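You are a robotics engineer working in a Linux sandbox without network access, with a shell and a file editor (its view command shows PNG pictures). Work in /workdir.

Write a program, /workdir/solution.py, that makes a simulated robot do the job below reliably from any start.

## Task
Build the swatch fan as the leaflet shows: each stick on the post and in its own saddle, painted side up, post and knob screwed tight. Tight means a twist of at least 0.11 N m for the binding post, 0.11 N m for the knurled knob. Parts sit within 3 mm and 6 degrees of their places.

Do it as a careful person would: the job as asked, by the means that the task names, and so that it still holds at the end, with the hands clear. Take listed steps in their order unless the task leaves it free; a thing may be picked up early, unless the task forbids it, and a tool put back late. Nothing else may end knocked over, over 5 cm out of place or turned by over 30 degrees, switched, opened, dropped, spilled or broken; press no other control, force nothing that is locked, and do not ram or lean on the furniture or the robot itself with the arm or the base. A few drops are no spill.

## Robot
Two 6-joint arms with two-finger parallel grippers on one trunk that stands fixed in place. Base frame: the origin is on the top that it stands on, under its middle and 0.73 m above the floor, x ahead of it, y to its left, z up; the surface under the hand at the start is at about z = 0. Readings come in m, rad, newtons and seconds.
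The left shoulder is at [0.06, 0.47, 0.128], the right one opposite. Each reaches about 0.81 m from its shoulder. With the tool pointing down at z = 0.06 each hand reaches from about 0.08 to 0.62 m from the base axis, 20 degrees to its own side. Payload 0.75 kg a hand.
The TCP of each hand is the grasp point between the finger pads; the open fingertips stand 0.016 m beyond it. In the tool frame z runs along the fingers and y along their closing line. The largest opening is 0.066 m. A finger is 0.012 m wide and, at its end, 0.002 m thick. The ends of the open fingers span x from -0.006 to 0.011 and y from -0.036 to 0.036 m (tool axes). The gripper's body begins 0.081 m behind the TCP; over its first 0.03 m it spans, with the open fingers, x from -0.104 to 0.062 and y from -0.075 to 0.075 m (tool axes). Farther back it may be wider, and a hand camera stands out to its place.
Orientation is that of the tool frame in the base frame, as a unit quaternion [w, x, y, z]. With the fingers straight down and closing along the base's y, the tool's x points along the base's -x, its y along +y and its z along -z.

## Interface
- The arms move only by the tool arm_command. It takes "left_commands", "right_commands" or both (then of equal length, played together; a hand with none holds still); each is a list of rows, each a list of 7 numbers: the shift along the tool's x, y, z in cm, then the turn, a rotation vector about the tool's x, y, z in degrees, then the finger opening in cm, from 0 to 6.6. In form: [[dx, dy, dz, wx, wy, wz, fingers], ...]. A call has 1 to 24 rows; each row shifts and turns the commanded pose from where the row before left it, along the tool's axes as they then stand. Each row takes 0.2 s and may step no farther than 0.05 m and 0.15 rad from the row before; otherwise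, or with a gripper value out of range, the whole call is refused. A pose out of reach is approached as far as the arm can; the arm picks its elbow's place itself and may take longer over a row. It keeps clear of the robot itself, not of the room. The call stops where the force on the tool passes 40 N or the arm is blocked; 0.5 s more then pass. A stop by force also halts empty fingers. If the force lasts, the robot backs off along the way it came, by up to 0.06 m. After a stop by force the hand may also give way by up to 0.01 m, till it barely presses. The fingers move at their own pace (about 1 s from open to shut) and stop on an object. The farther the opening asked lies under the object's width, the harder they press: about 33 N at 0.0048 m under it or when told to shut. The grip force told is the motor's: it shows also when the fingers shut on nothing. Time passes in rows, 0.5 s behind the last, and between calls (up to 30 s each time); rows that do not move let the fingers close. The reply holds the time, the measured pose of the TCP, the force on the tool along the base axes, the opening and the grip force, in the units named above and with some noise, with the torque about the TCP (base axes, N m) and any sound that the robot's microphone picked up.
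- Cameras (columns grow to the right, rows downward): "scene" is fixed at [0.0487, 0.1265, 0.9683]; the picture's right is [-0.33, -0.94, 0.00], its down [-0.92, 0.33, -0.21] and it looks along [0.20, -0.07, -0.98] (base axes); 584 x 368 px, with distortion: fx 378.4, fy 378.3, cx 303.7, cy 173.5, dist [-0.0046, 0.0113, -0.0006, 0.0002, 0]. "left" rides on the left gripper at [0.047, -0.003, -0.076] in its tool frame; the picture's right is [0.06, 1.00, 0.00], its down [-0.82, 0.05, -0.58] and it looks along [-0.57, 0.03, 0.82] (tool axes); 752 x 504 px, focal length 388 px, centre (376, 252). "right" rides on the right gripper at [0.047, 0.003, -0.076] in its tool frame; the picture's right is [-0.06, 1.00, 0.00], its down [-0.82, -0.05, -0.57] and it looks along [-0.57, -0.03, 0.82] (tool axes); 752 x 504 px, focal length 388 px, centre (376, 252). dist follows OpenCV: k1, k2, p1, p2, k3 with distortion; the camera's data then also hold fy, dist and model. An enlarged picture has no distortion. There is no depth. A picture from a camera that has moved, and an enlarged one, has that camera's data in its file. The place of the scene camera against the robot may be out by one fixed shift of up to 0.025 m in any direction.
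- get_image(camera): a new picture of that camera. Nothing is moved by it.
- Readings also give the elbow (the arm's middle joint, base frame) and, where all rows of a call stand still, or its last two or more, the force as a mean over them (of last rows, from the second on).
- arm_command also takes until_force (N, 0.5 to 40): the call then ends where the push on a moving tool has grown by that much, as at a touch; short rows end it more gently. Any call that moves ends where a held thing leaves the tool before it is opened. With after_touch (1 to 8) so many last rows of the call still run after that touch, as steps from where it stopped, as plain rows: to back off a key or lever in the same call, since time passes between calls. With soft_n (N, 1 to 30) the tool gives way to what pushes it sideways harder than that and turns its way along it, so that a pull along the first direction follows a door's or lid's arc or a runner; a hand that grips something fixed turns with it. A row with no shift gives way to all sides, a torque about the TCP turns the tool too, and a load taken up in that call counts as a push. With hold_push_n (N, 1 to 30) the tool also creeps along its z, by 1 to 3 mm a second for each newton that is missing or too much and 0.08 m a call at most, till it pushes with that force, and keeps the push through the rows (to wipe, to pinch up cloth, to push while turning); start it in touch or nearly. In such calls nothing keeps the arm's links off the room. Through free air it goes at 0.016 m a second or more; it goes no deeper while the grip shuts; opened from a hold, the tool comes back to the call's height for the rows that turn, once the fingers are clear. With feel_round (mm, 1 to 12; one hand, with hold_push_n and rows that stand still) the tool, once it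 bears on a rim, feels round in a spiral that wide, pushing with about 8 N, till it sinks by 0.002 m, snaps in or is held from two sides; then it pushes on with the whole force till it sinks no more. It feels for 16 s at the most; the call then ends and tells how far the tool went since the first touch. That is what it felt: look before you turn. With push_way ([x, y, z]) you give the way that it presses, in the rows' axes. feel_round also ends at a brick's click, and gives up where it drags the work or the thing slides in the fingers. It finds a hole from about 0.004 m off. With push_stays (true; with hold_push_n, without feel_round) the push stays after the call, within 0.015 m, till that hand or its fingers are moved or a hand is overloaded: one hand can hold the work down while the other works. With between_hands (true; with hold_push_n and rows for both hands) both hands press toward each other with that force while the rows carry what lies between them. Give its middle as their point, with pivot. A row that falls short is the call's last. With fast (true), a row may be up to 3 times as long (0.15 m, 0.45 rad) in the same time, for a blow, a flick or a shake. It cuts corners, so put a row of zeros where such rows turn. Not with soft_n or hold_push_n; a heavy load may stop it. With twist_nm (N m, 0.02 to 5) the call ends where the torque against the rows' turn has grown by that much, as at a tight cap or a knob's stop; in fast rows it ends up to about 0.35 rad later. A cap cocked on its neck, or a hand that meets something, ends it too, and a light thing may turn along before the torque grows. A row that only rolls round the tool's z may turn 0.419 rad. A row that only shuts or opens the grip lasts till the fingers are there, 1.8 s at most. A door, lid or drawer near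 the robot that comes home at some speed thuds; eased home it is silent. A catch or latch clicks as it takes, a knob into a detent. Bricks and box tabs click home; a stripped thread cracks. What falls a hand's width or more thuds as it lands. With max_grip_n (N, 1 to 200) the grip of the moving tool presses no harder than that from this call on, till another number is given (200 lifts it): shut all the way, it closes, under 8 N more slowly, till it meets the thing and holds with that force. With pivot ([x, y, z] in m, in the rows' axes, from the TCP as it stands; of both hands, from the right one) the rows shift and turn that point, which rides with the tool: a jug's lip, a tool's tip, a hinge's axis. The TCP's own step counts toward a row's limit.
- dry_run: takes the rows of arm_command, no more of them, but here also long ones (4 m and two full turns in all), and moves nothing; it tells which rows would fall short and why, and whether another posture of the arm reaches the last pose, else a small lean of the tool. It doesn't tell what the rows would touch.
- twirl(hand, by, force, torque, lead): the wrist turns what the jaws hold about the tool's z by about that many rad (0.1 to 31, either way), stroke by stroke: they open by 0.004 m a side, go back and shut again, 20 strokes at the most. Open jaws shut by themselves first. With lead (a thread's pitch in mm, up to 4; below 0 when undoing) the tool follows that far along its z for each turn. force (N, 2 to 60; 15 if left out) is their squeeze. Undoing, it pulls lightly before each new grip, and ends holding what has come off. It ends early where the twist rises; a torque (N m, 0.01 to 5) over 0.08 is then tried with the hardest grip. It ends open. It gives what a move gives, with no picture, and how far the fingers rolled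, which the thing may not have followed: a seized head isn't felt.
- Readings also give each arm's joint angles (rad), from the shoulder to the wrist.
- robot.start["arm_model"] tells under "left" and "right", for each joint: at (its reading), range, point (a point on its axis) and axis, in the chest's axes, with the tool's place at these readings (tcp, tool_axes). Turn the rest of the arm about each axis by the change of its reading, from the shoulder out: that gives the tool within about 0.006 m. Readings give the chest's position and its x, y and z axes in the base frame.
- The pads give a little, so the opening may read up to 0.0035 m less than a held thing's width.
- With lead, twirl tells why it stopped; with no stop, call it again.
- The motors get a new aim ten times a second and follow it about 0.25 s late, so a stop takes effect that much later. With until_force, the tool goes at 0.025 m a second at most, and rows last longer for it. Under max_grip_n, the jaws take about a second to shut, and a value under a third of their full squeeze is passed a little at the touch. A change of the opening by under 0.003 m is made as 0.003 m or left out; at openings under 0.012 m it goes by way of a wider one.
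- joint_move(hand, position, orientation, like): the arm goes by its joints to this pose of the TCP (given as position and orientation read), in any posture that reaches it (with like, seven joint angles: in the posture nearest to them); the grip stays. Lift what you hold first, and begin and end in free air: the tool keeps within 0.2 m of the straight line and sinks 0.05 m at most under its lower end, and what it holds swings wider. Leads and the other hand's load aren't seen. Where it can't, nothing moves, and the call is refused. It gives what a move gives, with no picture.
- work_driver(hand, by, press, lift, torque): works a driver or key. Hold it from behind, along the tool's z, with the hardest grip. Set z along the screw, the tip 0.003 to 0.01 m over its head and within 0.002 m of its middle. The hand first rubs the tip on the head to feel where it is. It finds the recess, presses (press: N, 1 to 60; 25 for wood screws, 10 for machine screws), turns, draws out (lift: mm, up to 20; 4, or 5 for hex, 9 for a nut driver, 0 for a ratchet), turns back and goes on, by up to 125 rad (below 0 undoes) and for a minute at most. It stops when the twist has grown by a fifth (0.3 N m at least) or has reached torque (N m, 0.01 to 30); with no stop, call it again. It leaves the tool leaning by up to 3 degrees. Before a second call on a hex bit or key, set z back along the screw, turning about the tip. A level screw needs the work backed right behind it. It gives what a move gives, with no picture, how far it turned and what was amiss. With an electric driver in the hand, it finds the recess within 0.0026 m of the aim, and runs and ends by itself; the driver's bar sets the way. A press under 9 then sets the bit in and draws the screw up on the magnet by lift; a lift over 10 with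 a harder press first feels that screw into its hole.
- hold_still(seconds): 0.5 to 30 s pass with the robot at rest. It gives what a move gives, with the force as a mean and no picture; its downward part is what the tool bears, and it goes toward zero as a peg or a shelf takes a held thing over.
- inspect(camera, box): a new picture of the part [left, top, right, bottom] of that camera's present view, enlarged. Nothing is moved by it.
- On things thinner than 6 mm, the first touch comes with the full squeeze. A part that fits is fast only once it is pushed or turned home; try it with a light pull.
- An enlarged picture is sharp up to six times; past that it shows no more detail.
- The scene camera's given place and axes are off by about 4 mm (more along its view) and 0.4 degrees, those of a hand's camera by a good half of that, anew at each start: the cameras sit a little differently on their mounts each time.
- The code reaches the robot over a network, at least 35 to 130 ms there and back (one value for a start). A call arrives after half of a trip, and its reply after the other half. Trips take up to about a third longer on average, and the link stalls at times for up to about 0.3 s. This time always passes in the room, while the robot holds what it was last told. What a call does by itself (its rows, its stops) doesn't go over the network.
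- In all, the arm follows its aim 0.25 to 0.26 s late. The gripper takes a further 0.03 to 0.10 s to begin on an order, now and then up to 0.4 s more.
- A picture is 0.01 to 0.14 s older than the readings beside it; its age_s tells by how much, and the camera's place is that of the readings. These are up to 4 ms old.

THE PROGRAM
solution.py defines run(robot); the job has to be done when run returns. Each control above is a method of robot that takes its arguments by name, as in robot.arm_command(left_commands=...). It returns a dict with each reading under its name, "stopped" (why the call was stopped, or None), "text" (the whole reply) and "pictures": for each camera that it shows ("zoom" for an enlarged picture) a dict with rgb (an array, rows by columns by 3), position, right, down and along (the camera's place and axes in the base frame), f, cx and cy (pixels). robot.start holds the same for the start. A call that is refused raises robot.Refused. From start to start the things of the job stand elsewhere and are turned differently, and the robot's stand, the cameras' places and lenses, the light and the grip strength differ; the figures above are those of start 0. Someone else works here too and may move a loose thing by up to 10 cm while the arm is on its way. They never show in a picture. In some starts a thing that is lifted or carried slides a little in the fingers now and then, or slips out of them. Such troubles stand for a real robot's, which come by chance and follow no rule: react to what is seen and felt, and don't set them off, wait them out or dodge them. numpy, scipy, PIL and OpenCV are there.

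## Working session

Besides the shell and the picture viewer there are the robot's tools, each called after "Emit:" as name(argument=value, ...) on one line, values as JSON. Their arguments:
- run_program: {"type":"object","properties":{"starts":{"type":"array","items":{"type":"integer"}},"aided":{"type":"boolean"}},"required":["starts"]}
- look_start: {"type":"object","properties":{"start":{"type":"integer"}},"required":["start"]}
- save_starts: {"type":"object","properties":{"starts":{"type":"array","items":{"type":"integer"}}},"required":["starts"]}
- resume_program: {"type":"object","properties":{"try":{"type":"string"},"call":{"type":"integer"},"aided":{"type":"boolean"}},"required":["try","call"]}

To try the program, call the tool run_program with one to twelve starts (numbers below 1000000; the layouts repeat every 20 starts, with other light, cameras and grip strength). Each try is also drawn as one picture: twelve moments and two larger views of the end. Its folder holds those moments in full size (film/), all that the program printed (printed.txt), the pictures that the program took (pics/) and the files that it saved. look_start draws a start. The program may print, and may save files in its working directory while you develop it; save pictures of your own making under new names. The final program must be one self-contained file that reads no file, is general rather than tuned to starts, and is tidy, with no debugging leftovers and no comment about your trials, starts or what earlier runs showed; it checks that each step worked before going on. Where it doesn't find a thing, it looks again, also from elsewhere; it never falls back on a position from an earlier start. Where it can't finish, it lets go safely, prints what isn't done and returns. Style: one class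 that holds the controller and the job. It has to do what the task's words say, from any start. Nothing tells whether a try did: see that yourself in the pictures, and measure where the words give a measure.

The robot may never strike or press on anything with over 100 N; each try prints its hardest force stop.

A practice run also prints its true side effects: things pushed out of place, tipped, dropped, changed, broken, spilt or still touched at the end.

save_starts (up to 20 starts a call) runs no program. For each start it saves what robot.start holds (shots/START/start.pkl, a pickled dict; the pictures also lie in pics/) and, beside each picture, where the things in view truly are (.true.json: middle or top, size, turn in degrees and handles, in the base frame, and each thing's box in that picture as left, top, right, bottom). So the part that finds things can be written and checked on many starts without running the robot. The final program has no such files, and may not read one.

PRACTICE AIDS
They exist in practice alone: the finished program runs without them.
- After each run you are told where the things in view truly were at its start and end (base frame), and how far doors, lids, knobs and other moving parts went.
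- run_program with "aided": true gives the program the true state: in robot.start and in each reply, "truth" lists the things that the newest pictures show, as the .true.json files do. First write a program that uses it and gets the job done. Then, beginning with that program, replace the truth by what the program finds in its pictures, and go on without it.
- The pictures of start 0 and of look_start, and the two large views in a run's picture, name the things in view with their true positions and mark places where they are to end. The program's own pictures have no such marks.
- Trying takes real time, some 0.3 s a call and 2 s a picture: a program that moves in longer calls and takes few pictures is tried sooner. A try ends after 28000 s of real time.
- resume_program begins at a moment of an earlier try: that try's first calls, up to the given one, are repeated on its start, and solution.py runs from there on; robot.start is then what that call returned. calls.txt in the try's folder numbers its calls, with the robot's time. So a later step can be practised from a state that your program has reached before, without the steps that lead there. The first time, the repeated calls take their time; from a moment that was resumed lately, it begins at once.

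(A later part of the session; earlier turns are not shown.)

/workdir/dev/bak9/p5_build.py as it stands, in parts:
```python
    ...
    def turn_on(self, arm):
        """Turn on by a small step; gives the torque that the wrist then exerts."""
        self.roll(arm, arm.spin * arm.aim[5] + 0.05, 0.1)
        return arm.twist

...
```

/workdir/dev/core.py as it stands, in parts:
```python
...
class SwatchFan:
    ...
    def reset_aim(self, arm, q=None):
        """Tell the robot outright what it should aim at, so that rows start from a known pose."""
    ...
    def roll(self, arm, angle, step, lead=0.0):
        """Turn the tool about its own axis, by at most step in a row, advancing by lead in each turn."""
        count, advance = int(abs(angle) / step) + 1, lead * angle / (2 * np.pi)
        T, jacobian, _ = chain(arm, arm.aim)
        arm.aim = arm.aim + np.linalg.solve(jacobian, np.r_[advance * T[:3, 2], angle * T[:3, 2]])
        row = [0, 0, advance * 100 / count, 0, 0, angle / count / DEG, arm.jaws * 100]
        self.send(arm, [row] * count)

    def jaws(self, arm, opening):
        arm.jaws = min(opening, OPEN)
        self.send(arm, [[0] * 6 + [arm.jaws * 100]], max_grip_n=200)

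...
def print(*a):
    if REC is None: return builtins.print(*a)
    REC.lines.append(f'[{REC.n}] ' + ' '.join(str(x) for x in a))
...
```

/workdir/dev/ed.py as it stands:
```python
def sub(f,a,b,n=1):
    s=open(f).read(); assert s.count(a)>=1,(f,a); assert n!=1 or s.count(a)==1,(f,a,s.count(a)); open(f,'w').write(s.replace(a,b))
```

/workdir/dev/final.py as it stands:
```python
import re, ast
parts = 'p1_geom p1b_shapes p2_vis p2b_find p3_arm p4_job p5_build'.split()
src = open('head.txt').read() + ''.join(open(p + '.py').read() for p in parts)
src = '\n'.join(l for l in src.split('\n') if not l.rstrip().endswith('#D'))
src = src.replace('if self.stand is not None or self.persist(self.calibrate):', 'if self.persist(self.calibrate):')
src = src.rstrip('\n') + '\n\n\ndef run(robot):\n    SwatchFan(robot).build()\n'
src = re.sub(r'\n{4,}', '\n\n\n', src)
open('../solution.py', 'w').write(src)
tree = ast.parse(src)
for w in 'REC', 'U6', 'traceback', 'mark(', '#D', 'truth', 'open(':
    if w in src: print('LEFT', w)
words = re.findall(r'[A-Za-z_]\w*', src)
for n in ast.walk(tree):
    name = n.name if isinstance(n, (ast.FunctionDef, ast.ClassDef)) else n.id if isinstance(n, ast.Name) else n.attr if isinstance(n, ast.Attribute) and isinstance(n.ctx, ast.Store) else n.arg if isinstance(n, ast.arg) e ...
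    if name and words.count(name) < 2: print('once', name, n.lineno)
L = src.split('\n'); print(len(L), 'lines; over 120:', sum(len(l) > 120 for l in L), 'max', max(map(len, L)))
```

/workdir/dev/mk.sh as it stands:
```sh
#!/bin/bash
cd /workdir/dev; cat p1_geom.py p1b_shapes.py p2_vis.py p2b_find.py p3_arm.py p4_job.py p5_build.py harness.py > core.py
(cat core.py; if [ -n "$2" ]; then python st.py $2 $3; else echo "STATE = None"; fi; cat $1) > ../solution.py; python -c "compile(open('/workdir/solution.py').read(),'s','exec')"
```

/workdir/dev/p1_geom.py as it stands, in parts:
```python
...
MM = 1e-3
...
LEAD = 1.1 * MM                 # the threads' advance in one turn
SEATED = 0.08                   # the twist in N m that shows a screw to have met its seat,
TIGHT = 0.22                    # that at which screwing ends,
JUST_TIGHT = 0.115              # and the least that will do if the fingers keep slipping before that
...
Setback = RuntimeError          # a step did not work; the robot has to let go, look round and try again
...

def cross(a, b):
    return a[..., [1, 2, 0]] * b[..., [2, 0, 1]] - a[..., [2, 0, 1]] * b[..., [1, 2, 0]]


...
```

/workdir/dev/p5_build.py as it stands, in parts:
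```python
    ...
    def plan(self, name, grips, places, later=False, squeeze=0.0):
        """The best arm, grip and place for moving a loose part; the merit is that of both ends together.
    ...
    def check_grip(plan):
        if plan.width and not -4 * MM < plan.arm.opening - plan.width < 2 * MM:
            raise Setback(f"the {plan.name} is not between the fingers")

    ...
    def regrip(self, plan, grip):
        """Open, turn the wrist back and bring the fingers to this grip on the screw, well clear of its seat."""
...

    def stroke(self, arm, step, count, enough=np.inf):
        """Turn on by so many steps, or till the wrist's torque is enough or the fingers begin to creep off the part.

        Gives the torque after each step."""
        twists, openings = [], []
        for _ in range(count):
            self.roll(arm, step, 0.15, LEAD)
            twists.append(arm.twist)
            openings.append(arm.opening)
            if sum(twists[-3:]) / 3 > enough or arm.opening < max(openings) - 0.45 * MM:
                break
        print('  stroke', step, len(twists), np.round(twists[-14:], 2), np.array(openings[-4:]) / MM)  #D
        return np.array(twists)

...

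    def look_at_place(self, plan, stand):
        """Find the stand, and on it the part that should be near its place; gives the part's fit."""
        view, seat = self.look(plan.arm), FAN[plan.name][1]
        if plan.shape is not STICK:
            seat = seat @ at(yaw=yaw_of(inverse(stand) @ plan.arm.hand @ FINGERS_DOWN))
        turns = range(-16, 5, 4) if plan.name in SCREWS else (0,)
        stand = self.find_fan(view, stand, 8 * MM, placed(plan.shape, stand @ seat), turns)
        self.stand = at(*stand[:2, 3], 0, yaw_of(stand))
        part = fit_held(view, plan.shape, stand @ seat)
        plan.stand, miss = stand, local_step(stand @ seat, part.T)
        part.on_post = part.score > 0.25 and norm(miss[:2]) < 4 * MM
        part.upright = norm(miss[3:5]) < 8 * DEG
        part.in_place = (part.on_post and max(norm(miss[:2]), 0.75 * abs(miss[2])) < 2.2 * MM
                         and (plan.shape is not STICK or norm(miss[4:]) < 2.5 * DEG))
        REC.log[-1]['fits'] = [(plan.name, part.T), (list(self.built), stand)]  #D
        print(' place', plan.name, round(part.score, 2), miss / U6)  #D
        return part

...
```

```bash
cd /workdir/dev; python - <<'E'
f='p5_build.py'
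s=open(f).read()
a=s.index('    def stroke(self, arm, step'); b=s.index('    def look_at_place(')
s=s[:a]+'''    def turn_on(self, arm, step, count, enough=np.inf):
        """Turn on by so many steps, or till the wrist's torque is enough or the fingers begin to creep off the part.

        Gives the torque after each step."""
        twists, openings = [], []
        for _ in range(count):
            self.roll(arm, step, 0.15, LEAD)
            twists.append(arm.twist)
            openings.append(arm.opening)
            if recent(twists, 3) > enough or arm.opening < max(openings) - 0.45 * MM:
                break
        print('  stroke', step, len(twists), np.round(twists[-14:], 2), np.array(openings[-4:]) / MM)  #D
        return np.array(twists)

    def stroke(self, plan, grip, step, count, enough):
        """Take a new grip on the screw and turn it on; gives the twists, less the wrist's own friction."""
        self.regrip(plan, grip)
        self.jaws(plan.arm, 0)
        self.check_grip(plan)
        return self.turn_on(plan.arm, step, count, plan.friction + enough) - plan.friction

    def screw(self, plan):
        """Turn the part down in strokes of the wrist, and from its seat on in small steps till it is tight.

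        Where the fingers slip first, they try new grips, asking a little less each time."""
        self.reset_aim(plan.arm)
        self.regrip(plan, SCREW_GRIP)
        plan.friction = self.turn_on(plan.arm, 0.05, 21)[1:].mean()
        print('  friction', round(plan.friction, 3))  #D
        seated, borne = False, []
        for _ in range(26):
            if not seated:
                seated = recent(self.stroke(plan, SCREW_GRIP, 0.14, 37, SEATED), 3) > SEATED
                continue
            twists = self.stroke(plan, FIRM_GRIP, 0.05, 12, TIGHT)
            twist = recent(twists, 3 if recent(twists, 3) > TIGHT else 8)
            print('  tightening', np.round(twists, 2), round(twist, 3))  #D
            seated = twist > SEATED
            if seated:
                borne.append(twist)
                if max(borne) > max(TIGHT - 0.022 * len(borne), JUST_TIGHT):
                    print(f"The {plan.name} is screwed down with a twist of {max(borne):.2f} N m.")
                    return
        raise Setback(f"the {plan.name} does not get tight")

'''+s[b:]
open(f,'w').write(s)
from ed import sub
sub('p1_geom.py','''def cross(a, b):''','''def recent(readings, count):
    """The mean of the last readings; any that are lacking count as nought."""
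    return sum(readings[-count:]) / count


def cross(a, b):''')
E
python final.py; sed -n 1,140p ../solution.py | grep -n "recent" ; cat p2_vis.py
```

```text
once run 1866
once RuntimeError 34
once __init__ 911
once ValueError 913
once LookupError 913
once dict 1409
1868 lines; over 120: 0 max 120
107:def recent(readings, count):


# ------------------------------------------------------------------ fitting shapes to pictures

def make_view(picture, camera, blocked):
    """A picture with its camera's pose; blocked are outlines (base frame) that hide part of it."""
    rgb = picture["rgb"]
    view = SimpleNamespace(rgb=rgb, camera=camera, focal=picture["f"],
                           centre=np.array([picture["cx"], picture["cy"]]) - 0.5,
                           smooth=cv2.GaussianBlur(rgb.astype(np.float32) + 25, (0, 0), 0.7))
    mask = np.zeros(rgb.shape[:2], np.uint8)
    for outline in blocked:
        ahead = outline[apply(inverse(camera), outline)[:, 2] > 10 * MM]
        if len(ahead):
            cv2.fillPoly(mask, [np.round(project(view, ahead)).astype(np.int32)], 1)
    view.free = cv2.dilate(mask, np.ones((9, 9), np.uint8)) == 0
    view.free[:3] = view.free[-3:] = view.free[:, :3] = view.free[:, -3:] = False
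    view.white = np.percentile(view.smooth[view.free][::50], 75, axis=0)
    return view


def project(view, points):
    local = (np.asarray(points) - view.camera[:3, 3]) @ view.camera[:3, :3]
    return local[..., :2] / np.maximum(local[..., 2:], 0.005) * view.focal + view.centre


def in_sight(view, pixels):
    height, width = view.free.shape
    return view.free[np.clip(pixels[..., 1], 0, height - 1).astype(int),
                     np.clip(pixels[..., 0], 0, width - 1).astype(int)]


def lookup(image, pixels):
    grid = pixels.reshape(-1, *pixels.shape[-2:]).astype(np.float32)
    values = cv2.remap(image, grid, None, cv2.INTER_LINEAR, borderMode=cv2.BORDER_REPLICATE)
    return values.reshape(pixels.shape[:-1] + image.shape[2:])


def hidden(points, eye, shape):
    """Which points have a solid of the shape between them and the eye."""
    out = np.zeros(len(points), bool)
    for part in shape:
        planes = part.planes @ inverse(part.frame)
        near = points @ planes[:, :3].T + planes[:, 3] + 0.02 * MM
        far = planes[:, :3] @ eye + planes[:, 3] + 0.02 * MM
        maybe = np.flatnonzero(~((near > 0) & (far > 0)).any(1) & ~out)
        near = near[maybe]
        crossing = near / (near - far + 1e-12)
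        enter = np.where(near > 0, crossing, 0).max(1)
        leave = np.where(far > 0, crossing, 1).min(1)
        out[maybe] = (leave - enter) * norm(points[maybe] - eye) > 0.1 * MM
    return out


def along_lines(ends, spacing):
    """Points spread along these line pieces, and the lines' directions there."""
    span = ends[:, 1] - ends[:, 0]
    length = norm(span)
    marks = np.arange(spacing / 2, length.sum(), spacing)
    piece = np.searchsorted(np.cumsum(length), marks)
    share = 1 - (np.cumsum(length)[piece] - marks) / length[piece]
    return ends[piece, 0] + span[piece] * share[:, None], span[piece] / length[piece, None]


def visible_edges(shape, eye, spacing, screens=()):
    """Points on the shape's outline and creases that can be seen from the eye."""
    ends = []
    for part in shape:
        facing = part.sides @ np.r_[apply(inverse(part.frame), eye), 1] > 0
        ends.append(apply(part.frame, part.ends[(facing[:, 0] != facing[:, 1]) | (part.sharp & facing.any(1))]))
    points, ways = along_lines(np.concatenate(ends), spacing)
    seen = ~hidden(points, eye, [*shape, *screens])
    return points[seen], ways[seen]


def edges_in_picture(view, T, edges):
    """The edge points that fall in the free part of the picture, their pixels and directions."""
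    points, ways = edges
    pixels = project(view, apply(T, points))
    along = project(view, apply(T, points + MM * ways)) - pixels
    distance = norm(apply(T, points) - view.camera[:3, 3])
    keep = in_sight(view, pixels) & (norm(along) > 0.25 * MM * view.focal / distance)
    return points[keep], pixels[keep], along[keep] / norm(along[keep])[:, None]


def contrast_steps(view, pixels, along, reach):
    """Where the picture changes across each edge point, within reach, and how clearly (0 to 1)."""
    across = along @ [[0, 1], [-1, 0]]
    offsets = np.arange(-reach - 1.5, reach + 2, 0.5)
    lines = pixels[:, None] + offsets[:, None] * across[:, None]
    profile = sum(lookup(view.smooth, lines + side * along[:, None]) for side in (-1.5, 0, 1.5))
    slope = norm(profile[:, 2:] - profile[:, :-2])
    before, here, after = slope[:, :-2], slope[:, 1:-1], slope[:, 2:]
    peak = (here > before) & (here >= after)
    fine = np.where(peak, 0.25 * (before - after) / np.minimum(before - 2 * here + after, -1e-9), 0)
    clearness = np.clip((here / norm(profile[:, 2:-2]) - 0.015) / 0.08, 0, 1)
    return across, offsets[2:-2] + fine, clearness * peak


def fit_edges(view, T, edges, expected, spread, widths):
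    """Move T till the edges lie on the picture's, for each width of the search in turn.

    spread says how far the pose may be from the expected one along and about its own axes."""
    stiffness = np.diag(1 / np.square(spread))
    result = SimpleNamespace(T=T, score=0.0, count=0, doubt=np.array(spread, float))
    for width in widths:
        points, pixels, along = edges_in_picture(view, result.T, edges)
        if len(points) < 8:
            return SimpleNamespace(T=T, score=0.0, count=0, doubt=np.array(spread, float))
        across, offsets, clearness = contrast_steps(view, pixels, along, int(2.5 * width + 2))
        slopes = np.stack([((project(view, apply(nudged(result.T, 1e-5 * axis), points)) - pixels) * across).sum(1)
                           for axis in np.eye(6)], 1) / 1e-5
        off, step = local_step(expected, result.T), np.zeros(6)
        shape_error = 0.25 * MM * view.focal / norm(apply(result.T, points.mean(0)) - view.camera[:3, 3])
        variance = 5 * width ** 2 + len(points) / 10 * shape_error ** 2
        for _ in range(6):
            share = clearness * np.exp(-0.5 * ((offsets - (slopes @ step)[:, None]) / width) ** 2)
            total = share.sum(1)
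            trust = total / (total + 0.3)
            weighted = slopes.T * (trust / variance)
            system = weighted @ slopes + stiffness
            step = np.linalg.solve(system, weighted @ ((share * offsets).sum(1) / (total + 1e-9)) - stiffness @ off)
        result = SimpleNamespace(T=nudged(result.T, step), score=trust.mean(), count=len(points),
                                 doubt=np.sqrt(np.diag(np.linalg.inv(system))))
    return result


def edge_field(image, blur, full=0.04):
    """Each pixel's edge direction, as the cosine and sine of twice its angle, times its clearness."""
    image = cv2.GaussianBlur(np.log(image), (0, 0), blur)
    dx, dy = (cv2.Sobel(image, cv2.CV_32F, *order) * (blur / 8) for order in ((1, 0), (0, 1)))
    cosine, sine = (dy * dy - dx * dx).mean(2), (-2 * dx * dy).mean(2)
    size = np.sqrt(np.hypot(cosine, sine)) + 1e-6
    return np.dstack([cosine, sine]) * (np.clip(size / full, 0, 1) / size ** 2)[..., None]


def doubled(along):
    x, y = along[..., 0], along[..., 1]
    return np.stack([x * x - y * y, 2 * x * y], -1) / (x * x + y * y + 1e-12)[..., None]


def slide_into_place(view, T, edges, reach, level):
    """T shifted by up to reach pixels to where its edges match best; level keeps its height."""
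    points, pixels, along = edges_in_picture(view, T, edges)
    if len(points) < 8:
        return T
    stride = max(1, int(np.ceil(reach / 20)))
    field = edge_field(view.smooth, 0.6 * stride + 0.4) * view.free[..., None]
    pad = 20 * stride + 1
    field = np.pad(field, ((pad, pad), (pad, pad), (0, 0)))
    half = int(reach // stride) * stride
    match = sum(np.maximum(field[v - half:v + half + 1:stride, u - half:u + half + 1:stride] @ way, 0)
                for (u, v), way in zip(np.round(pixels).astype(int) + pad, doubled(along)))
    row, column = np.unravel_index(match.argmax(), match.shape)
    middle = apply(T, points.mean(0))
    ray = view.camera[:3, :3] @ np.r_[(project(view, middle) + np.array([column, row]) * stride - half
                                       - view.centre) / view.focal, 1]
    sight = middle - view.camera[:3, 3]
    if level:
        return pose(ray * sight[2] / ray[2] - sight) @ T
    eye = pose(view.camera[:3, 3])
    return eye @ pose(turn=cross(sight / norm(sight), ray / norm(ray))) @ inverse(eye) @ T


def fit_shape(view, shape, expected, spread, off_by=3 * MM, screens=(), level=True):
    """Find the shape's pose in the picture, up to off_by from where it is expected."""
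    per_pixel = norm(expected[:3, 3] - view.camera[:3, 3]) / view.focal

    def edges_at(T, spacing):
        back = inverse(T)
        return visible_edges(shape, apply(back, view.camera[:3, 3]), spacing * per_pixel, placed(screens, back))

    T, edges = expected, edges_at(expected, 6)
    reach = off_by / per_pixel
    if reach > 7:
        T = slide_into_place(view, T, edges, reach, level)
    widths = [w for w in (9, 6, 4, 2.5) if w <= max(2.5, reach / (2 if level else 4))]
    T = fit_edges(view, T, edges, expected, spread, widths[-2:] if level else widths).T
    return fit_edges(view, T, edges_at(T, 4), expected, spread, (1.5, 1.0, 0.7))


def best(candidates):
    return max(candidates, key=lambda candidate: candidate.score)


def fit_held(view, shape, T):
    """Find a part that is expected in the fingers at T, though it may have slid or swung there."""
    def attempt(guess):
        return fit_shape(view, shape, guess, [2 * MM, 0.7 * MM, 2 * MM, 2 * DEG, 4 * DEG, 3 * DEG], 4 * MM, level=False)

    fit = attempt(T)
    if fit.score < 0.5:
        other = best(attempt(T @ at(z=rise * MM, yaw=yaw * DEG) @ pitched(pitch * DEG)) for pitch in (-16, -8, 0, 8, 16)
                     for yaw in ((-5, 0, 5) if shape is STICK else (0,)) for rise in (0, 4))
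        return other if other.score > fit.score + 0.08 else fit
    return fit


def hunt_stand(view, guess):
    """Fit the stand where the camera's own pose is in doubt, trying tilts and turns by one saddle round the guess."""
    def attempt(T):
        return fit_shape(view, STAND, T, [30 * MM] * 3 + [10 * DEG] * 3, 20 * MM, level=False)

    fit = attempt(guess)
    for _ in range(4):
        other = best(attempt(fit.T @ pose(turn=axis * (6, 6, 14) * DEG)) for axis in [*np.eye(3), *-np.eye(3)])
        if other.score < fit.score + 0.01:
            break
        fit = other
    return fit


def table_map(views, height, scale, contrast=0.07):
    """The pictures merged on the level plane at this height, those from straight above counting most.

    The map holds the edges, and how much each spot stands out from what lies round it."""
    x, y = np.meshgrid(np.arange(-0.12, 0.64, scale), np.arange(-0.52, 0.52, scale))
    points = np.dstack([x, y, np.full_like(x, height)])
    layers, total = np.array([0, 0, 1e-4]), 1e-4
    for view in views:
        eye = view.camera[:3, 3]
        per_metre, pixels = view.focal / (eye[2] - height), project(view, points)
        ground = cv2.medianBlur(view.rgb, 2 * int(25 * MM * per_metre) + 1) + np.float32(25)
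        odd = np.clip(abs(np.log(view.smooth / ground)).max(2) / 0.35, 0, 1) ** 1.5
        image = lookup(cv2.GaussianBlur(np.dstack([view.smooth, odd]), (0, 0), 0.4 * scale * per_metre), pixels)
        slant = norm(points[..., :2] - eye[:2]) / (eye[2] - height)
        weight = cv2.erode(in_sight(view, pixels).astype(np.uint8), np.ones((3, 3))) * np.exp(-(slant / 0.6) ** 2)
        layers = layers + np.dstack([edge_field(image[..., :3], 0.8, contrast), image[..., 3]]) * weight[..., None]
        total = total + weight[..., None]
    *edges, odd = cv2.split((layers / total).astype(np.float32))
    return SimpleNamespace(edges=edges, odd=odd, points=points, scale=scale)


def peaks(plan, score, count):
    """Rows and columns of the highest local peaks of a score over a table map."""
    apart = 2 * int(12 * MM / plan.scale) + 1
    cells = np.argwhere((score == cv2.dilate(score, np.ones((apart, apart)))) & (score > 0.08))
    return sorted(map(tuple, cells), key=lambda cell: -score[cell])[:count]


def scan(plan, shape, yaws, count):
    """The level poses at which the shape's outline matches a table map best."""
    points, ways = visible_edges(shape, np.array([0, 0, 50.0]), plan.scale / 2)
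    flat = abs(ways[:, 2]) < 0.7
    points, ways = points[flat], ways[flat] / norm(ways[flat, :2])[:, None]
    half = int(norm(points[:, :2]).max() / plan.scale) + 2
    top, best_yaw = np.zeros((2, *plan.odd.shape))
    for yaw in yaws:
        cells = np.round(apply(at(yaw=yaw), points)[:, :2] / plan.scale).astype(int) + half
        kernel = np.zeros((2 * half + 1, 2 * half + 1, 2), np.float32)
        np.add.at(kernel, (cells[:, 1], cells[:, 0]), doubled(apply(at(yaw=yaw), ways)) / len(cells))
        score = sum(cv2.filter2D(layer, -1, part, borderType=cv2.BORDER_CONSTANT)
                    for layer, part in zip(plan.edges, cv2.split(kernel)))
        best_yaw[score > top] = yaw
        top = np.maximum(top, score)
    return [at(*plan.points[cell][:2], 0, best_yaw[cell]) for cell in peaks(plan, top, count)]


def spots(plan, count):
    """Small things on a table map: their places, the ways in which something sticks out, the clutter round them."""
    steps = np.arange(-16, 17) * plan.scale
    radius = np.hypot(*np.meshgrid(steps, steps))
    core, band = radius < 13 * MM, abs(radius - 26 * MM) < 5 * MM
    rays = circle(1, 72)[:, None] * np.arange(16, 56, 2)[:, None] * MM / plan.scale
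    for cell in peaks(plan, cv2.filter2D(plan.odd, -1, core / core.sum() - band / band.sum()), count):
        around = lookup(plan.odd, rays + cell[::-1])
        reach = np.sqrt(around).mean(1)
        ways = np.flatnonzero((reach > 0.3) & (reach >= np.max([np.roll(reach, k) for k in range(-2, 3)], 0)))
        yield at(*plan.points[cell][:2]), ways * 5 * DEG, around.mean()
```

```bash
cd /workdir/dev; cat p2b_find.py
```

```text
# ------------------------------------------------------------------ recognising the parts

def level(shift, rise, turn):
    """The spread of a pose that is known to be level."""
    return [shift, shift, rise, 0.1 * DEG, 0.1 * DEG, turn]


def fit_loose(view, shape, T, off_by):
    """Find a loose part near T; a stick may lie higher or lower than was thought, turned, or aslant."""
    guesses = [T @ at(yaw=turn * DEG) for turn in ((0, -6, 6, -12, 12) if shape is LYING_POST else (0,))]
    if shape is STICK and off_by > 5 * MM:
        guesses += [at(z=height - T[2, 3]) @ T for height in (0, REST_TOP) if abs(height - T[2, 3]) > 5 * MM]
    spread = level(5 * MM, 4 * MM, 4 * DEG)
    fit = best(fit_shape(view, shape, guess, spread, off_by) for guess in guesses)
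    if shape is STICK and fit.score < 0.64:
        tilted = best(fit_shape(view, STICK, guess @ at(60 * MM) @ pitched(pitch * DEG) @ at(-60 * MM),
                                [5 * MM] * 3 + [0.7 * DEG + abs(T[2, 1]) / 2, 5 * DEG, 5 * DEG], off_by)
                      for guess in guesses for pitch in (-10, -5, 0, 5, 10))
        flat = best(fit_shape(view, STICK, at(*tilted.T[:3, 3], yaw_of(tilted.T) + turn * DEG), spread, off_by)
                    for turn in range(-24, 25, 8))
        for other in flat, tilted:
            fit = other if other.score > fit.score + 0.05 else fit
    return fit


def corners(shape):
    return np.concatenate([apply(part.frame, part.ends.reshape(-1, 3)) for part in shape])


def tints(view, points, white):
    """How light, how red and how blue the picture is at these points, compared with white."""
    red, green, blue = np.moveaxis(np.log(lookup(view.smooth, project(view, points)) / white), -1, 0)
    return np.stack([(red + green + blue) / 3, red - green, blue - green], -1)


def nail_tint(tint):
    """A tint on the scale of the leaflet's list."""
    return np.concatenate([tint[..., :1] / 2, tint[..., 1:] / (0.6 + norm(tint[..., 1:])[..., None])], -1)


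def misfits(view, T):
    """For each nail of the leaflet, how unlike it the stick at T is."""
    shaft = apply(T, MM * np.array([(x, y, 3) for x in range(45, 90, 5) for y in (-2, 2)]))
    nail = tints(view, apply(T, NAIL_POINTS), np.median(lookup(view.smooth, project(view, shaft)), 0))
    nail = nail_tint(np.median(nail[nail[:, 0] <= np.median(nail[:, 0])], 0))
    dull = norm(np.median(tints(view, shaft, view.white), 0).clip(None, (0, 1, 1)))
    return norm(nail - list(NAILS.values())) + max(dull - 0.2, 0)


def face_down(view, T):
    """Whether the stick at T lies painted side down: then its shaft is seen to end 7 mm farther along the nail."""
    x, y = np.meshgrid(np.arange(86, 103, 0.25), np.arange(-3, 4))
    patch = np.log(lookup(view.smooth, project(view, apply(T, MM * np.dstack([x, y, np.full_like(x, 3)])))))
    near, far = (steps.max() for steps in np.split(np.median(norm(patch[:, 6:] - patch[:, :-6]), 0), 2))
    print('  face', round(near, 3), round(far, 3))  #D
    return far > 2.5 * near


def material(view, T):
    """Tells whether a small round part at T is of brass, black or of steel."""
    disc = MM * np.vstack([np.c_[circle(radius), np.full(24, z)] for radius, z in ((5, 10), (8, 10), (12, 3))])
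    light, _, blue = tints(view, apply(T, disc), view.white).T
    return "brass" if np.percentile(blue, 8) < -0.12 else "black" if np.median(light[:48]) < -0.65 else "steel"


def best_views(views, outline):
    """The views that show all of this outline, those from straight above it first."""
    return sorted((view for view in views if in_sight(view, project(view, outline)).mean() > 0.95),
                  key=lambda view: norm(view.camera[:2, 3] - outline.mean(0)[:2]))


def confirm(views, shape, guess, off_by):
    """Fit the shape in the three views that show it best; the score is their mean, less if they are few."""
    views = best_views(views, apply(guess, corners(shape)))
    sight = SimpleNamespace(shape=shape, T=guess, score=0.0, views=[])
    for view in views[:3]:
        if sight.views:
            fit = fit_shape(view, shape, sight.T, level(3 * MM, 2 * MM, 2 * DEG), 4 * MM)
        else:
            fit = fit_shape(view, shape, guess, level(5 * MM, 2 * MM, 6 * DEG), off_by)
            sight.T = fit.T
            if fit.score < 0.4:
                break
        sight.views.append((view, fit.T))
        sight.score += fit.score / (len(views[:3]) + 0.3)
    return sight


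def axis_of(T, length=128 * MM):
    return apply(T, [(r, 0, 0) for r in np.linspace(0, length, 17)])


def columns_round(shape, T):
    """Upright cylinders (x, y, top, radius) that cover a part."""
    if shape is STICK:
        return [(*apply(T, (x * MM, 0, 5 * MM)), (6.5 if 0 < x < 100 else 8.5) * MM) for x in range(0, 121, 8)]
    if shape is LYING_POST:
        return [(*apply(T, (x * MM, 0, z * MM)), r * MM) for x, z, r in ((6, 26, 14), (35, 12, 10), (58, 8, 10))]
    return [(*apply(T, (0, 0, max(corners(shape)[:, 2].max(), 14 * MM))), 13 * MM)]


def gap(points, others):
    """The least distance over the table between two sets of points."""
    return norm(np.atleast_2d(points)[:, None, :2] - np.atleast_2d(others)[:, :2]).min()


def lean_into_place(views, name, guess, chance):
    """The pose near the guess, tilted or not, at which several views at once best show the named stick."""
    views, middle = best_views(views, axis_of(guess)[4:])[:5], np.array([64 * MM, 0, 0])
    points, ways = visible_edges(STICK, np.array([0, 0, 50.0]), 6 * MM)
    points, nail = np.stack([points, points + MM * ways])[:, None] - middle, NAIL_POINTS[::4] - middle
    spread = np.r_[MM * np.array([9, 6, 12]), DEG * np.array([7, 20, 20])]
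    tries = np.r_[apply(guess, middle), Rotation.from_matrix(guess[:3, :3]).as_euler("ZYX")][None]
    for share in 0.66 ** np.arange(8):
        tries = tries[chance.integers(len(tries), size=600)] + chance.normal(size=(600, 6)) * spread * share
        places, axes = tries[:, None, :3], Rotation.from_euler("ZYX", tries[:, 3:]).inv().as_matrix()
        likeness = -0.12 * len(views) * tries[:, 5] ** 2
        for view in views:
            pixels, ahead = project(view, points @ axes + places)
            likeness += np.maximum((lookup(view.edges, pixels) * doubled(ahead - pixels)).sum(2), 0).mean(1)
            unlike = norm(nail_tint(tints(view, nail @ axes + places, view.white)) - NAILS[name])
            likeness += (0.4 + 1.5 * share) * np.exp(-(unlike / 0.4) ** 2).mean(1)
        tries = tries[np.argsort(-likeness)[:16]]
    return pose(tries[0, :3], Rotation.from_euler("ZYX", tries[0, 3:]).as_rotvec()) @ pose(-middle)


def find_fallen_stick(views, name, guesses, known):
    """Search from each guess, and then again and again from the best finds, for a stick that may lean on something."""
    chance, sights = np.random.default_rng(0), []
    for view in views:
        view.edges = edge_field(view.smooth, 1.3) * view.free[..., None]
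    for _ in range(3):
        for guess in guesses:
            sight = confirm(views, STICK, lean_into_place(views, name, guess, chance), 4 * MM)
            if sight.score > 0.3 and apart_from(sight.T, known):
                sight.misfit = np.median([misfits(*seen)[list(NAILS).index(name)] for seen in sight.views])
                sights += [sight] * bool(sight.misfit < 0.3)
        sights.sort(key=lambda sight: sight.misfit / 2 - sight.score)
        guesses = [sight.T for sight in sights[:4]] * 6
    for sight in sights[:4]: print('   lean', name, round(sight.score, 2), apply(sight.T, (0.06, 0, 0.002)) * 1e3, Rotation.from_matrix(sight.T[:3, :3]).as_euler('ZYX', True).round(), round(sight.misfit, 2))  #D
    return sights[:1]


def apart_from(T, others):
    """Whether the stick at T is none of these others."""
    return all(np.median([gap(point, axis_of(other)) for point in axis_of(T)]) > 9 * MM for other in others)


def find_sticks(views, names, known, fallen):
    """The named sticks on their rests, the table or the fan, apart from the known ones; a fallen one may lean."""
    guesses = [T @ at(-60 * MM, 0, height) for height, contrast in ((REST_TOP, 0.07), (35 * MM, 0.07), (0, 0.018))
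               for T in scan(table_map(views, height + 3 * MM, 2 * MM, contrast), placed(STICK, at(-60 * MM)),
                             np.arange(0, 360, 4) * DEG, 45)]
    sights = []
    for sight in sorted((confirm(views, STICK, T, 6 * MM) for T in guesses), key=lambda sight: -sight.score):
        if sight.score > 0.5 and apart_from(sight.T, known + [other.T for other in sights]):
            sight.misfits = np.median([misfits(*seen) for seen in sight.views], 0)
            if sight.misfits.min() < 0.4:
                sights.append(sight)
    wanted = [list(NAILS).index(name) for name in names]
    costs = np.array([sight.misfits[wanted] - sight.score for sight in sights]).reshape(len(sights), len(names))
    found = {names[column]: sights[row] for row, column in zip(*linear_sum_assignment(np.minimum(costs, -0.1)))
             if costs[row, column] < -0.1}
    if fallen in names and (fallen not in found or found[fallen].score < 0.66):
        finds = [found.pop(fallen)] if fallen in found else []
        finds += find_fallen_stick(views, fallen, guesses[:90], known + [sight.T for sight in found.values()])
        if finds and best(finds).score > 0.42:
            found[fallen] = best(finds)
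    return found


def find_small_parts(plan, views, names, taken, fallen):
    """Post, collar and knob, if named, away from the taken points; a fallen one may be on its rim or on the plate."""
    found = {}
    for T, ways, clutter in spots(plan, 60):
        if gap(T[:3, 3], taken) < 18 * MM:
            continue
        kinds = [("knob", KNOB, T, "brass", 0.5), ("collar", COLLAR, T, "black", 0.5), ("post", POST, T, "steel", 0.46)]
        kinds += [("post", LYING_POST, T @ at(yaw=way) @ at(-6 * MM), None, 0.39) for way in ways]
        for name, shape, _, *rest in (kind for kind in kinds[:2] if kind[0] == fallen):
            kinds += [(name, WHEELS[name], T @ at(yaw=yaw * DEG), *rest) for yaw in range(0, 360, 20)]
            kinds += [(name, shape, at(z=PLATE_TOP) @ T, *rest)]
        for name, shape, guess, stuff, least in kinds:
            if name in names:
                sight = confirm(views, shape, guess, 12 * MM)
                sight.score -= (0.1 if name == fallen else 0.3) * clutter
                stuffs = [material(*seen) for seen in sight.views]
                right_stuff = stuff is None or stuff == "brass" in stuffs or stuff in stuffs and "brass" not in stuffs
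                if right_stuff and sight.score > (found[name].score if name in found else least):
                    found[name] = sight
    return found


def matched_points(views):
    """The places of the small features that two of the views agree on."""
    sift, seen, points = cv2.SIFT_create(1200, contrastThreshold=0.025), [], []
    for view in views:
        features, looks = sift.detectAndCompute(view.rgb, view.free.astype(np.uint8))
        if len(features) > 1:
            rays = np.c_[(cv2.KeyPoint_convert(features) - view.centre) / view.focal, np.ones(len(features))]
            rays = rays @ view.camera[:3, :3].T / norm(rays)[:, None]
            seen.append((view.camera[:3, 3], rays, looks / norm(looks)[:, None]))
    for (eye, rays, looks), (other_eye, other_rays, other_looks) in combinations(seen, 2):
        likeness = looks @ other_looks.T
        match = likeness.argmax(1)
        normals = cross(rays, other_rays[match])
        meet = ((likeness.argmax(0)[match] == np.arange(len(match))) & (likeness.max(1) > 0.93) & (norm(normals) > 0.2)
                & (abs(normals @ (other_eye - eye)) < 3 * MM * norm(normals)))
        depths = (cross(other_eye - eye, other_rays[match]) * normals)[meet].sum(1) / norm(normals[meet]) ** 2
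        points.append((eye + rays[meet] * depths[:, None])[depths > 0.1])
    return np.vstack(points)


def find_leaflets(views):
    """Upright cylinders (x, y, top, radius) under the leaflets that lean back along the far side of the table."""
    points = np.unique(np.round(matched_points(views) / (4 * MM)), axis=0) * 4 * MM
    points, columns = points[(points[:, 0] > 0.35) & (points[:, 2] > 0.02) & (points[:, 2] < LEAFLET_TOP)], []

    def board(yaw):
        x, y, z = apply(at(yaw=-yaw), points).T
        feet = x - LEAFLET_LEAN * z
        alike = (abs(feet[:, None] - feet) < 4 * MM) & (abs(y[:, None] - y) < 0.25)
        most = alike[alike.sum(1).argmax()]
        return SimpleNamespace(score=most.sum(), T=at(yaw=yaw) @ at(feet[most].mean()))

    for _ in range(3):
        T = best(board(yaw * DEG) for yaw in range(-30, 31)).T if len(points) else np.eye(4)
        x, y, z = apply(inverse(T), points).T
        sides = np.sort(y[abs(x - LEAFLET_LEAN * z) < 7 * MM])
        sides = sides[(abs(sides[:, None] - sides) < 15 * MM).sum(1) > 2]
        sides = max(np.split(sides, np.flatnonzero(np.diff(sides) > 0.09) + 1), key=len)
        print('leaflet', len(points), len(sides), len(sides) and apply(T, [(0, sides[0], 0), (0, sides[-1], 0)])[:, :2].ravel() * 1e3, round(yaw_of(T) / DEG))  #D
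        if len(sides) > 12:
            columns += [(*apply(T, (LEAFLET_LEAN * top + 7 * MM, side, top)), 10 * MM)
                        for top in np.linspace(0.01, LEAFLET_TOP, 10)
                        for side in np.arange(sides[0] - 10 * MM, sides[-1] + 20 * MM, 14 * MM)]
            points = points[(y < sides[0] - 0.03) | (y > sides[-1] + 0.03)]
    return columns
```

```bash
cd /workdir/dev; python final.py; cd /workdir; wc -l solution.py; python -c "import ast;ast.parse(open('solution.py').read());print('ok')"; python -m pyflakes solution.py 2>/dev/null | head
```

```text
once run 1866
once RuntimeError 34
once __init__ 911
once ValueError 913
once LookupError 913
once dict 1409
1868 lines; over 120: 0 max 120
1867 solution.py
ok
```

Emit:
run_program(starts=[1012,1013])

```text
start 1012: the program ran to its end; ended at 1590 s after 1489 calls; force stops 0; side effects: none; picture: runs/072_start1012/film.png
truly, at the start (base frame, m): swatch stick middle [0.197, -0.243, 0.018], turned -85.0 degrees; swatch stick middle [0.215, 0.164, 0.018], turned 103.0 degrees; swatch stick middle [0.302, -0.235, 0.018], turned -85.0 degrees; swatch stick middle [0.113, 0.138, 0.018], turned 103.0 degrees; swatch stick middle [0.126, -0.248, 0.018], turned -87.0 degrees; swatch stick middle [0.247, 0.172, 0.018], turned 104.0 degrees; swatch stick middle [0.23, -0.24, 0.018], turned -87.0 degrees; swatch stick middle [0.146, 0.146, 0.018], turned 104.0 degrees; swatch stick middle [0.161, -0.245, 0.018], turned -86.0 degrees; swatch stick middle [0.28, 0.181, 0.018], turned 105.0 degrees; swatch stick middle [0.179, 0.154, 0.018], turned 105.0 degrees; swatch stick middle [0.266, -0.238, 0.018], turned -86.0 degrees; spacer collar middle [0.149,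 -0.069, 0.005], turned -164.0 degrees; binding post middle [0.169, 0.271, 0.009], turned -10.0 degrees; knurled knob middle [0.403, -0.011, 0.007], turned -80.0 degrees; fan stand middle [0.275, -0.035, 0.032], turned -90.0 degrees
truly, at the end (base frame, m): swatch stick middle [0.234, 0.004, 0.027], turned 91.0 degrees; swatch stick middle [0.248, 0.003, 0.03], turned 77.0 degrees; swatch stick middle [0.263, -0.003, 0.033], turned 63.0 degrees; swatch stick middle [0.274, -0.011, 0.036], turned 49.0 degrees; swatch stick middle [0.284, -0.021, 0.039], turned 35.0 degrees; swatch stick middle [0.291, -0.035, 0.042], turned 21.0 degrees; swatch stick middle [0.295, -0.048, 0.045], turned 7.0 degrees; swatch stick middle [0.295, -0.063, 0.048], turned -7.0 degrees; swatch stick middle [0.29, -0.077, 0.051], turned -21.0 degrees; swatch stick middle [0.283, -0.09, 0.055], turned -35.0 degrees; swatch stick middle [0.273, -0.101, 0.058], turned -49.0 degrees; swatch stick middle [0.262, -0.109, 0.061], turned -63.0 degrees; spacer collar middle [0.235, -0.056, 0.064], turned 168.0 degrees; binding post middle [0.235, -0.056, 0.046], turned 52.0 degrees; knurled knob middle [0.235, -0.056, 0.078], turned 125.0 degrees; open polish bottle middle [0.269, -0.45, 0.033], turned -78.0 degrees
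The post is screwed down with a twist of 0.23 N m.
The knob is screwed down with a twist of 0.24 N m.
The fan is built.

start 1013: the program ran to its end; ended at 1603 s after 1399 calls; force stops 0; side effects: none; picture: runs/072_start1013/film.png
truly, at the start (base frame, m): swatch stick middle [0.29, -0.25, 0.018], turned -91.0 degrees; swatch stick middle [0.328, 0.182, 0.018], turned 89.0 degrees; swatch stick middle [0.395, -0.253, 0.018], turned -91.0 degrees; swatch stick middle [0.223, 0.182, 0.018], turned 89.0 degrees; swatch stick middle [0.218, -0.247, 0.018], turned -93.0 degrees; swatch stick middle [0.362, 0.182, 0.018], turned 90.0 degrees; swatch stick middle [0.323, -0.251, 0.018], turned -93.0 degrees; swatch stick middle [0.257, 0.182, 0.018], turned 90.0 degrees; swatch stick middle [0.254, -0.248, 0.018], turned -92.0 degrees; swatch stick middle [0.396, 0.182, 0.018], turned 91.0 degrees; swatch stick middle [0.291, 0.182, 0.018], turned 91.0 degrees; swatch stick middle [0.359, -0.252, 0.018], turned -92.0 degrees; spacer collar middle [0.513, -0.239, 0.005], turned 70.0 degrees; binding post middle [0.144, 0.107, 0.008], turned 71.0 degrees; knurled knob middle [0.125, -0.087, 0.007], turned 50.0 degrees; stick rest middle [0.307, -0.248, 0.008], turned -92.0 degrees
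truly, at the end (base frame, m): swatch stick middle [0.249, 0.023, 0.027], turned 77.0 degrees; swatch stick middle [0.264, 0.017, 0.03], turned 63.0 degrees; swatch stick middle [0.275, 0.01, 0.033], turned 49.0 degrees; swatch stick middle [0.286, -0.001, 0.036], turned 36.0 degrees; swatch stick middle [0.292, -0.014, 0.039], turned 21.0 degrees; swatch stick middle [0.296, -0.028, 0.042], turned 8.0 degrees; swatch stick middle [0.296, -0.042, 0.045], turned -7.0 degrees; swatch stick middle [0.292, -0.057, 0.048], turned -21.0 degrees; swatch stick middle [0.286, -0.069, 0.051], turned -35.0 degrees; swatch stick middle [0.277, -0.08, 0.055], turned -49.0 degrees; swatch stick middle [0.264, -0.089, 0.058], turned -62.0 degrees; swatch stick middle [0.251, -0.093, 0.061], turned -76.0 degrees; spacer collar middle [0.236, -0.035, 0.064], turned 10.0 degrees; binding post middle [0.236, -0.036, 0.046], turned 109.0 degrees; knurled knob middle [0.236, -0.036, 0.078], turned 22.0 degrees; open polish bottle middle [0.269, -0.45, 0.033], turned -78.0 degrees
The post is screwed down with a twist of 0.22 N m.
Setback: the knob is not where it was
The knob is screwed down with a twist of 0.24 N m.
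The fan is built.
```

View /workdir/runs/072_start1013/film.png

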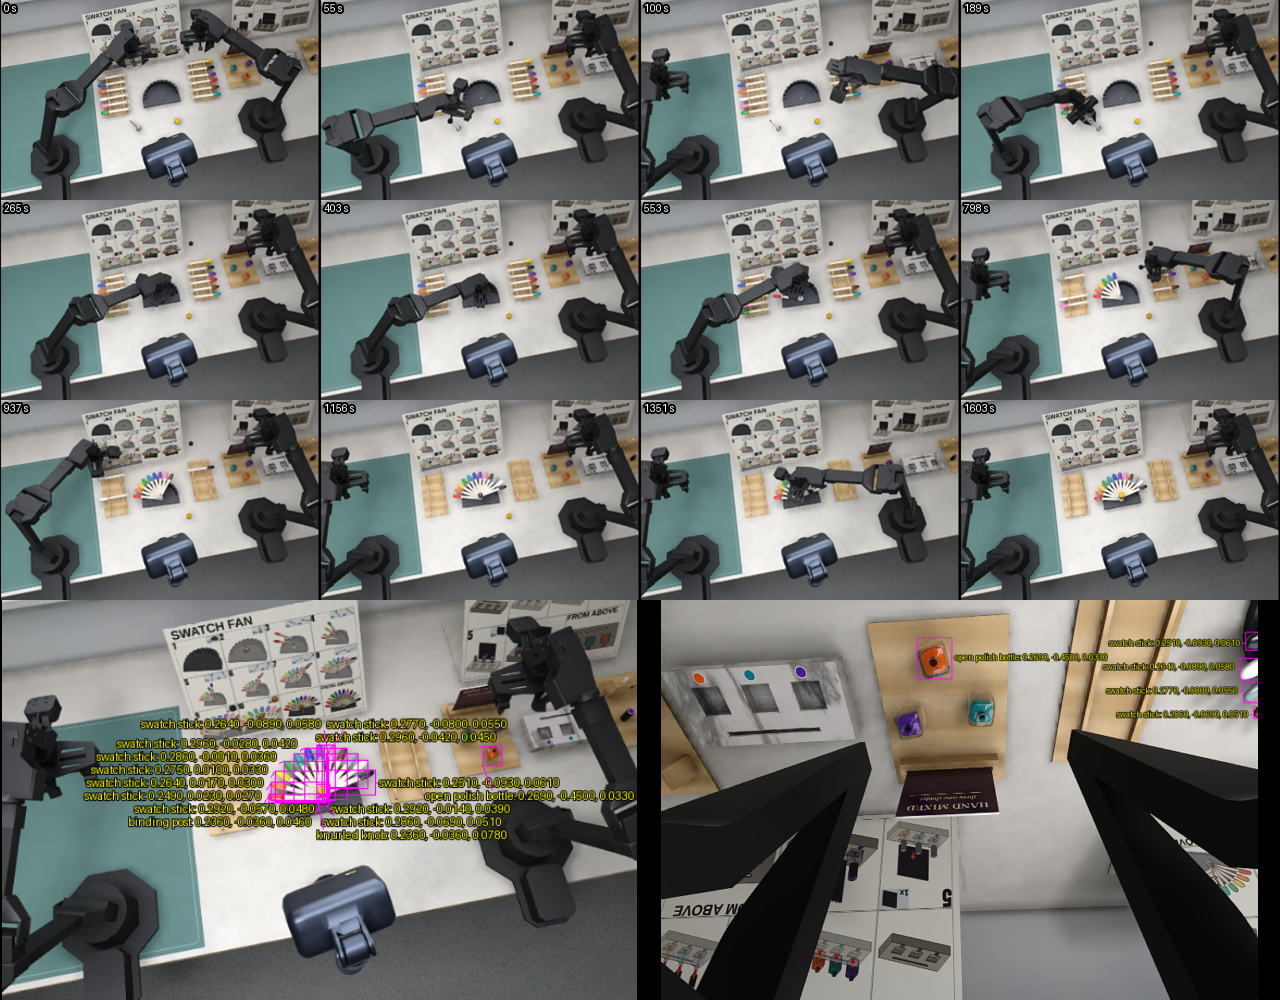

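```bash
cd /workdir; cat runs/072_start1012/printed.txt runs/072_start1013/printed.txt; md5sum solution.py
```

```text
The post is screwed down with a twist of 0.23 N m.
The knob is screwed down with a twist of 0.24 N m.
The fan is built.
The post is screwed down with a twist of 0.22 N m.
Setback: the knob is not where it was
The knob is screwed down with a twist of 0.24 N m.
The fan is built.
fe63ee2d65bd9e3b82df486ab1bace33  solution.py
```

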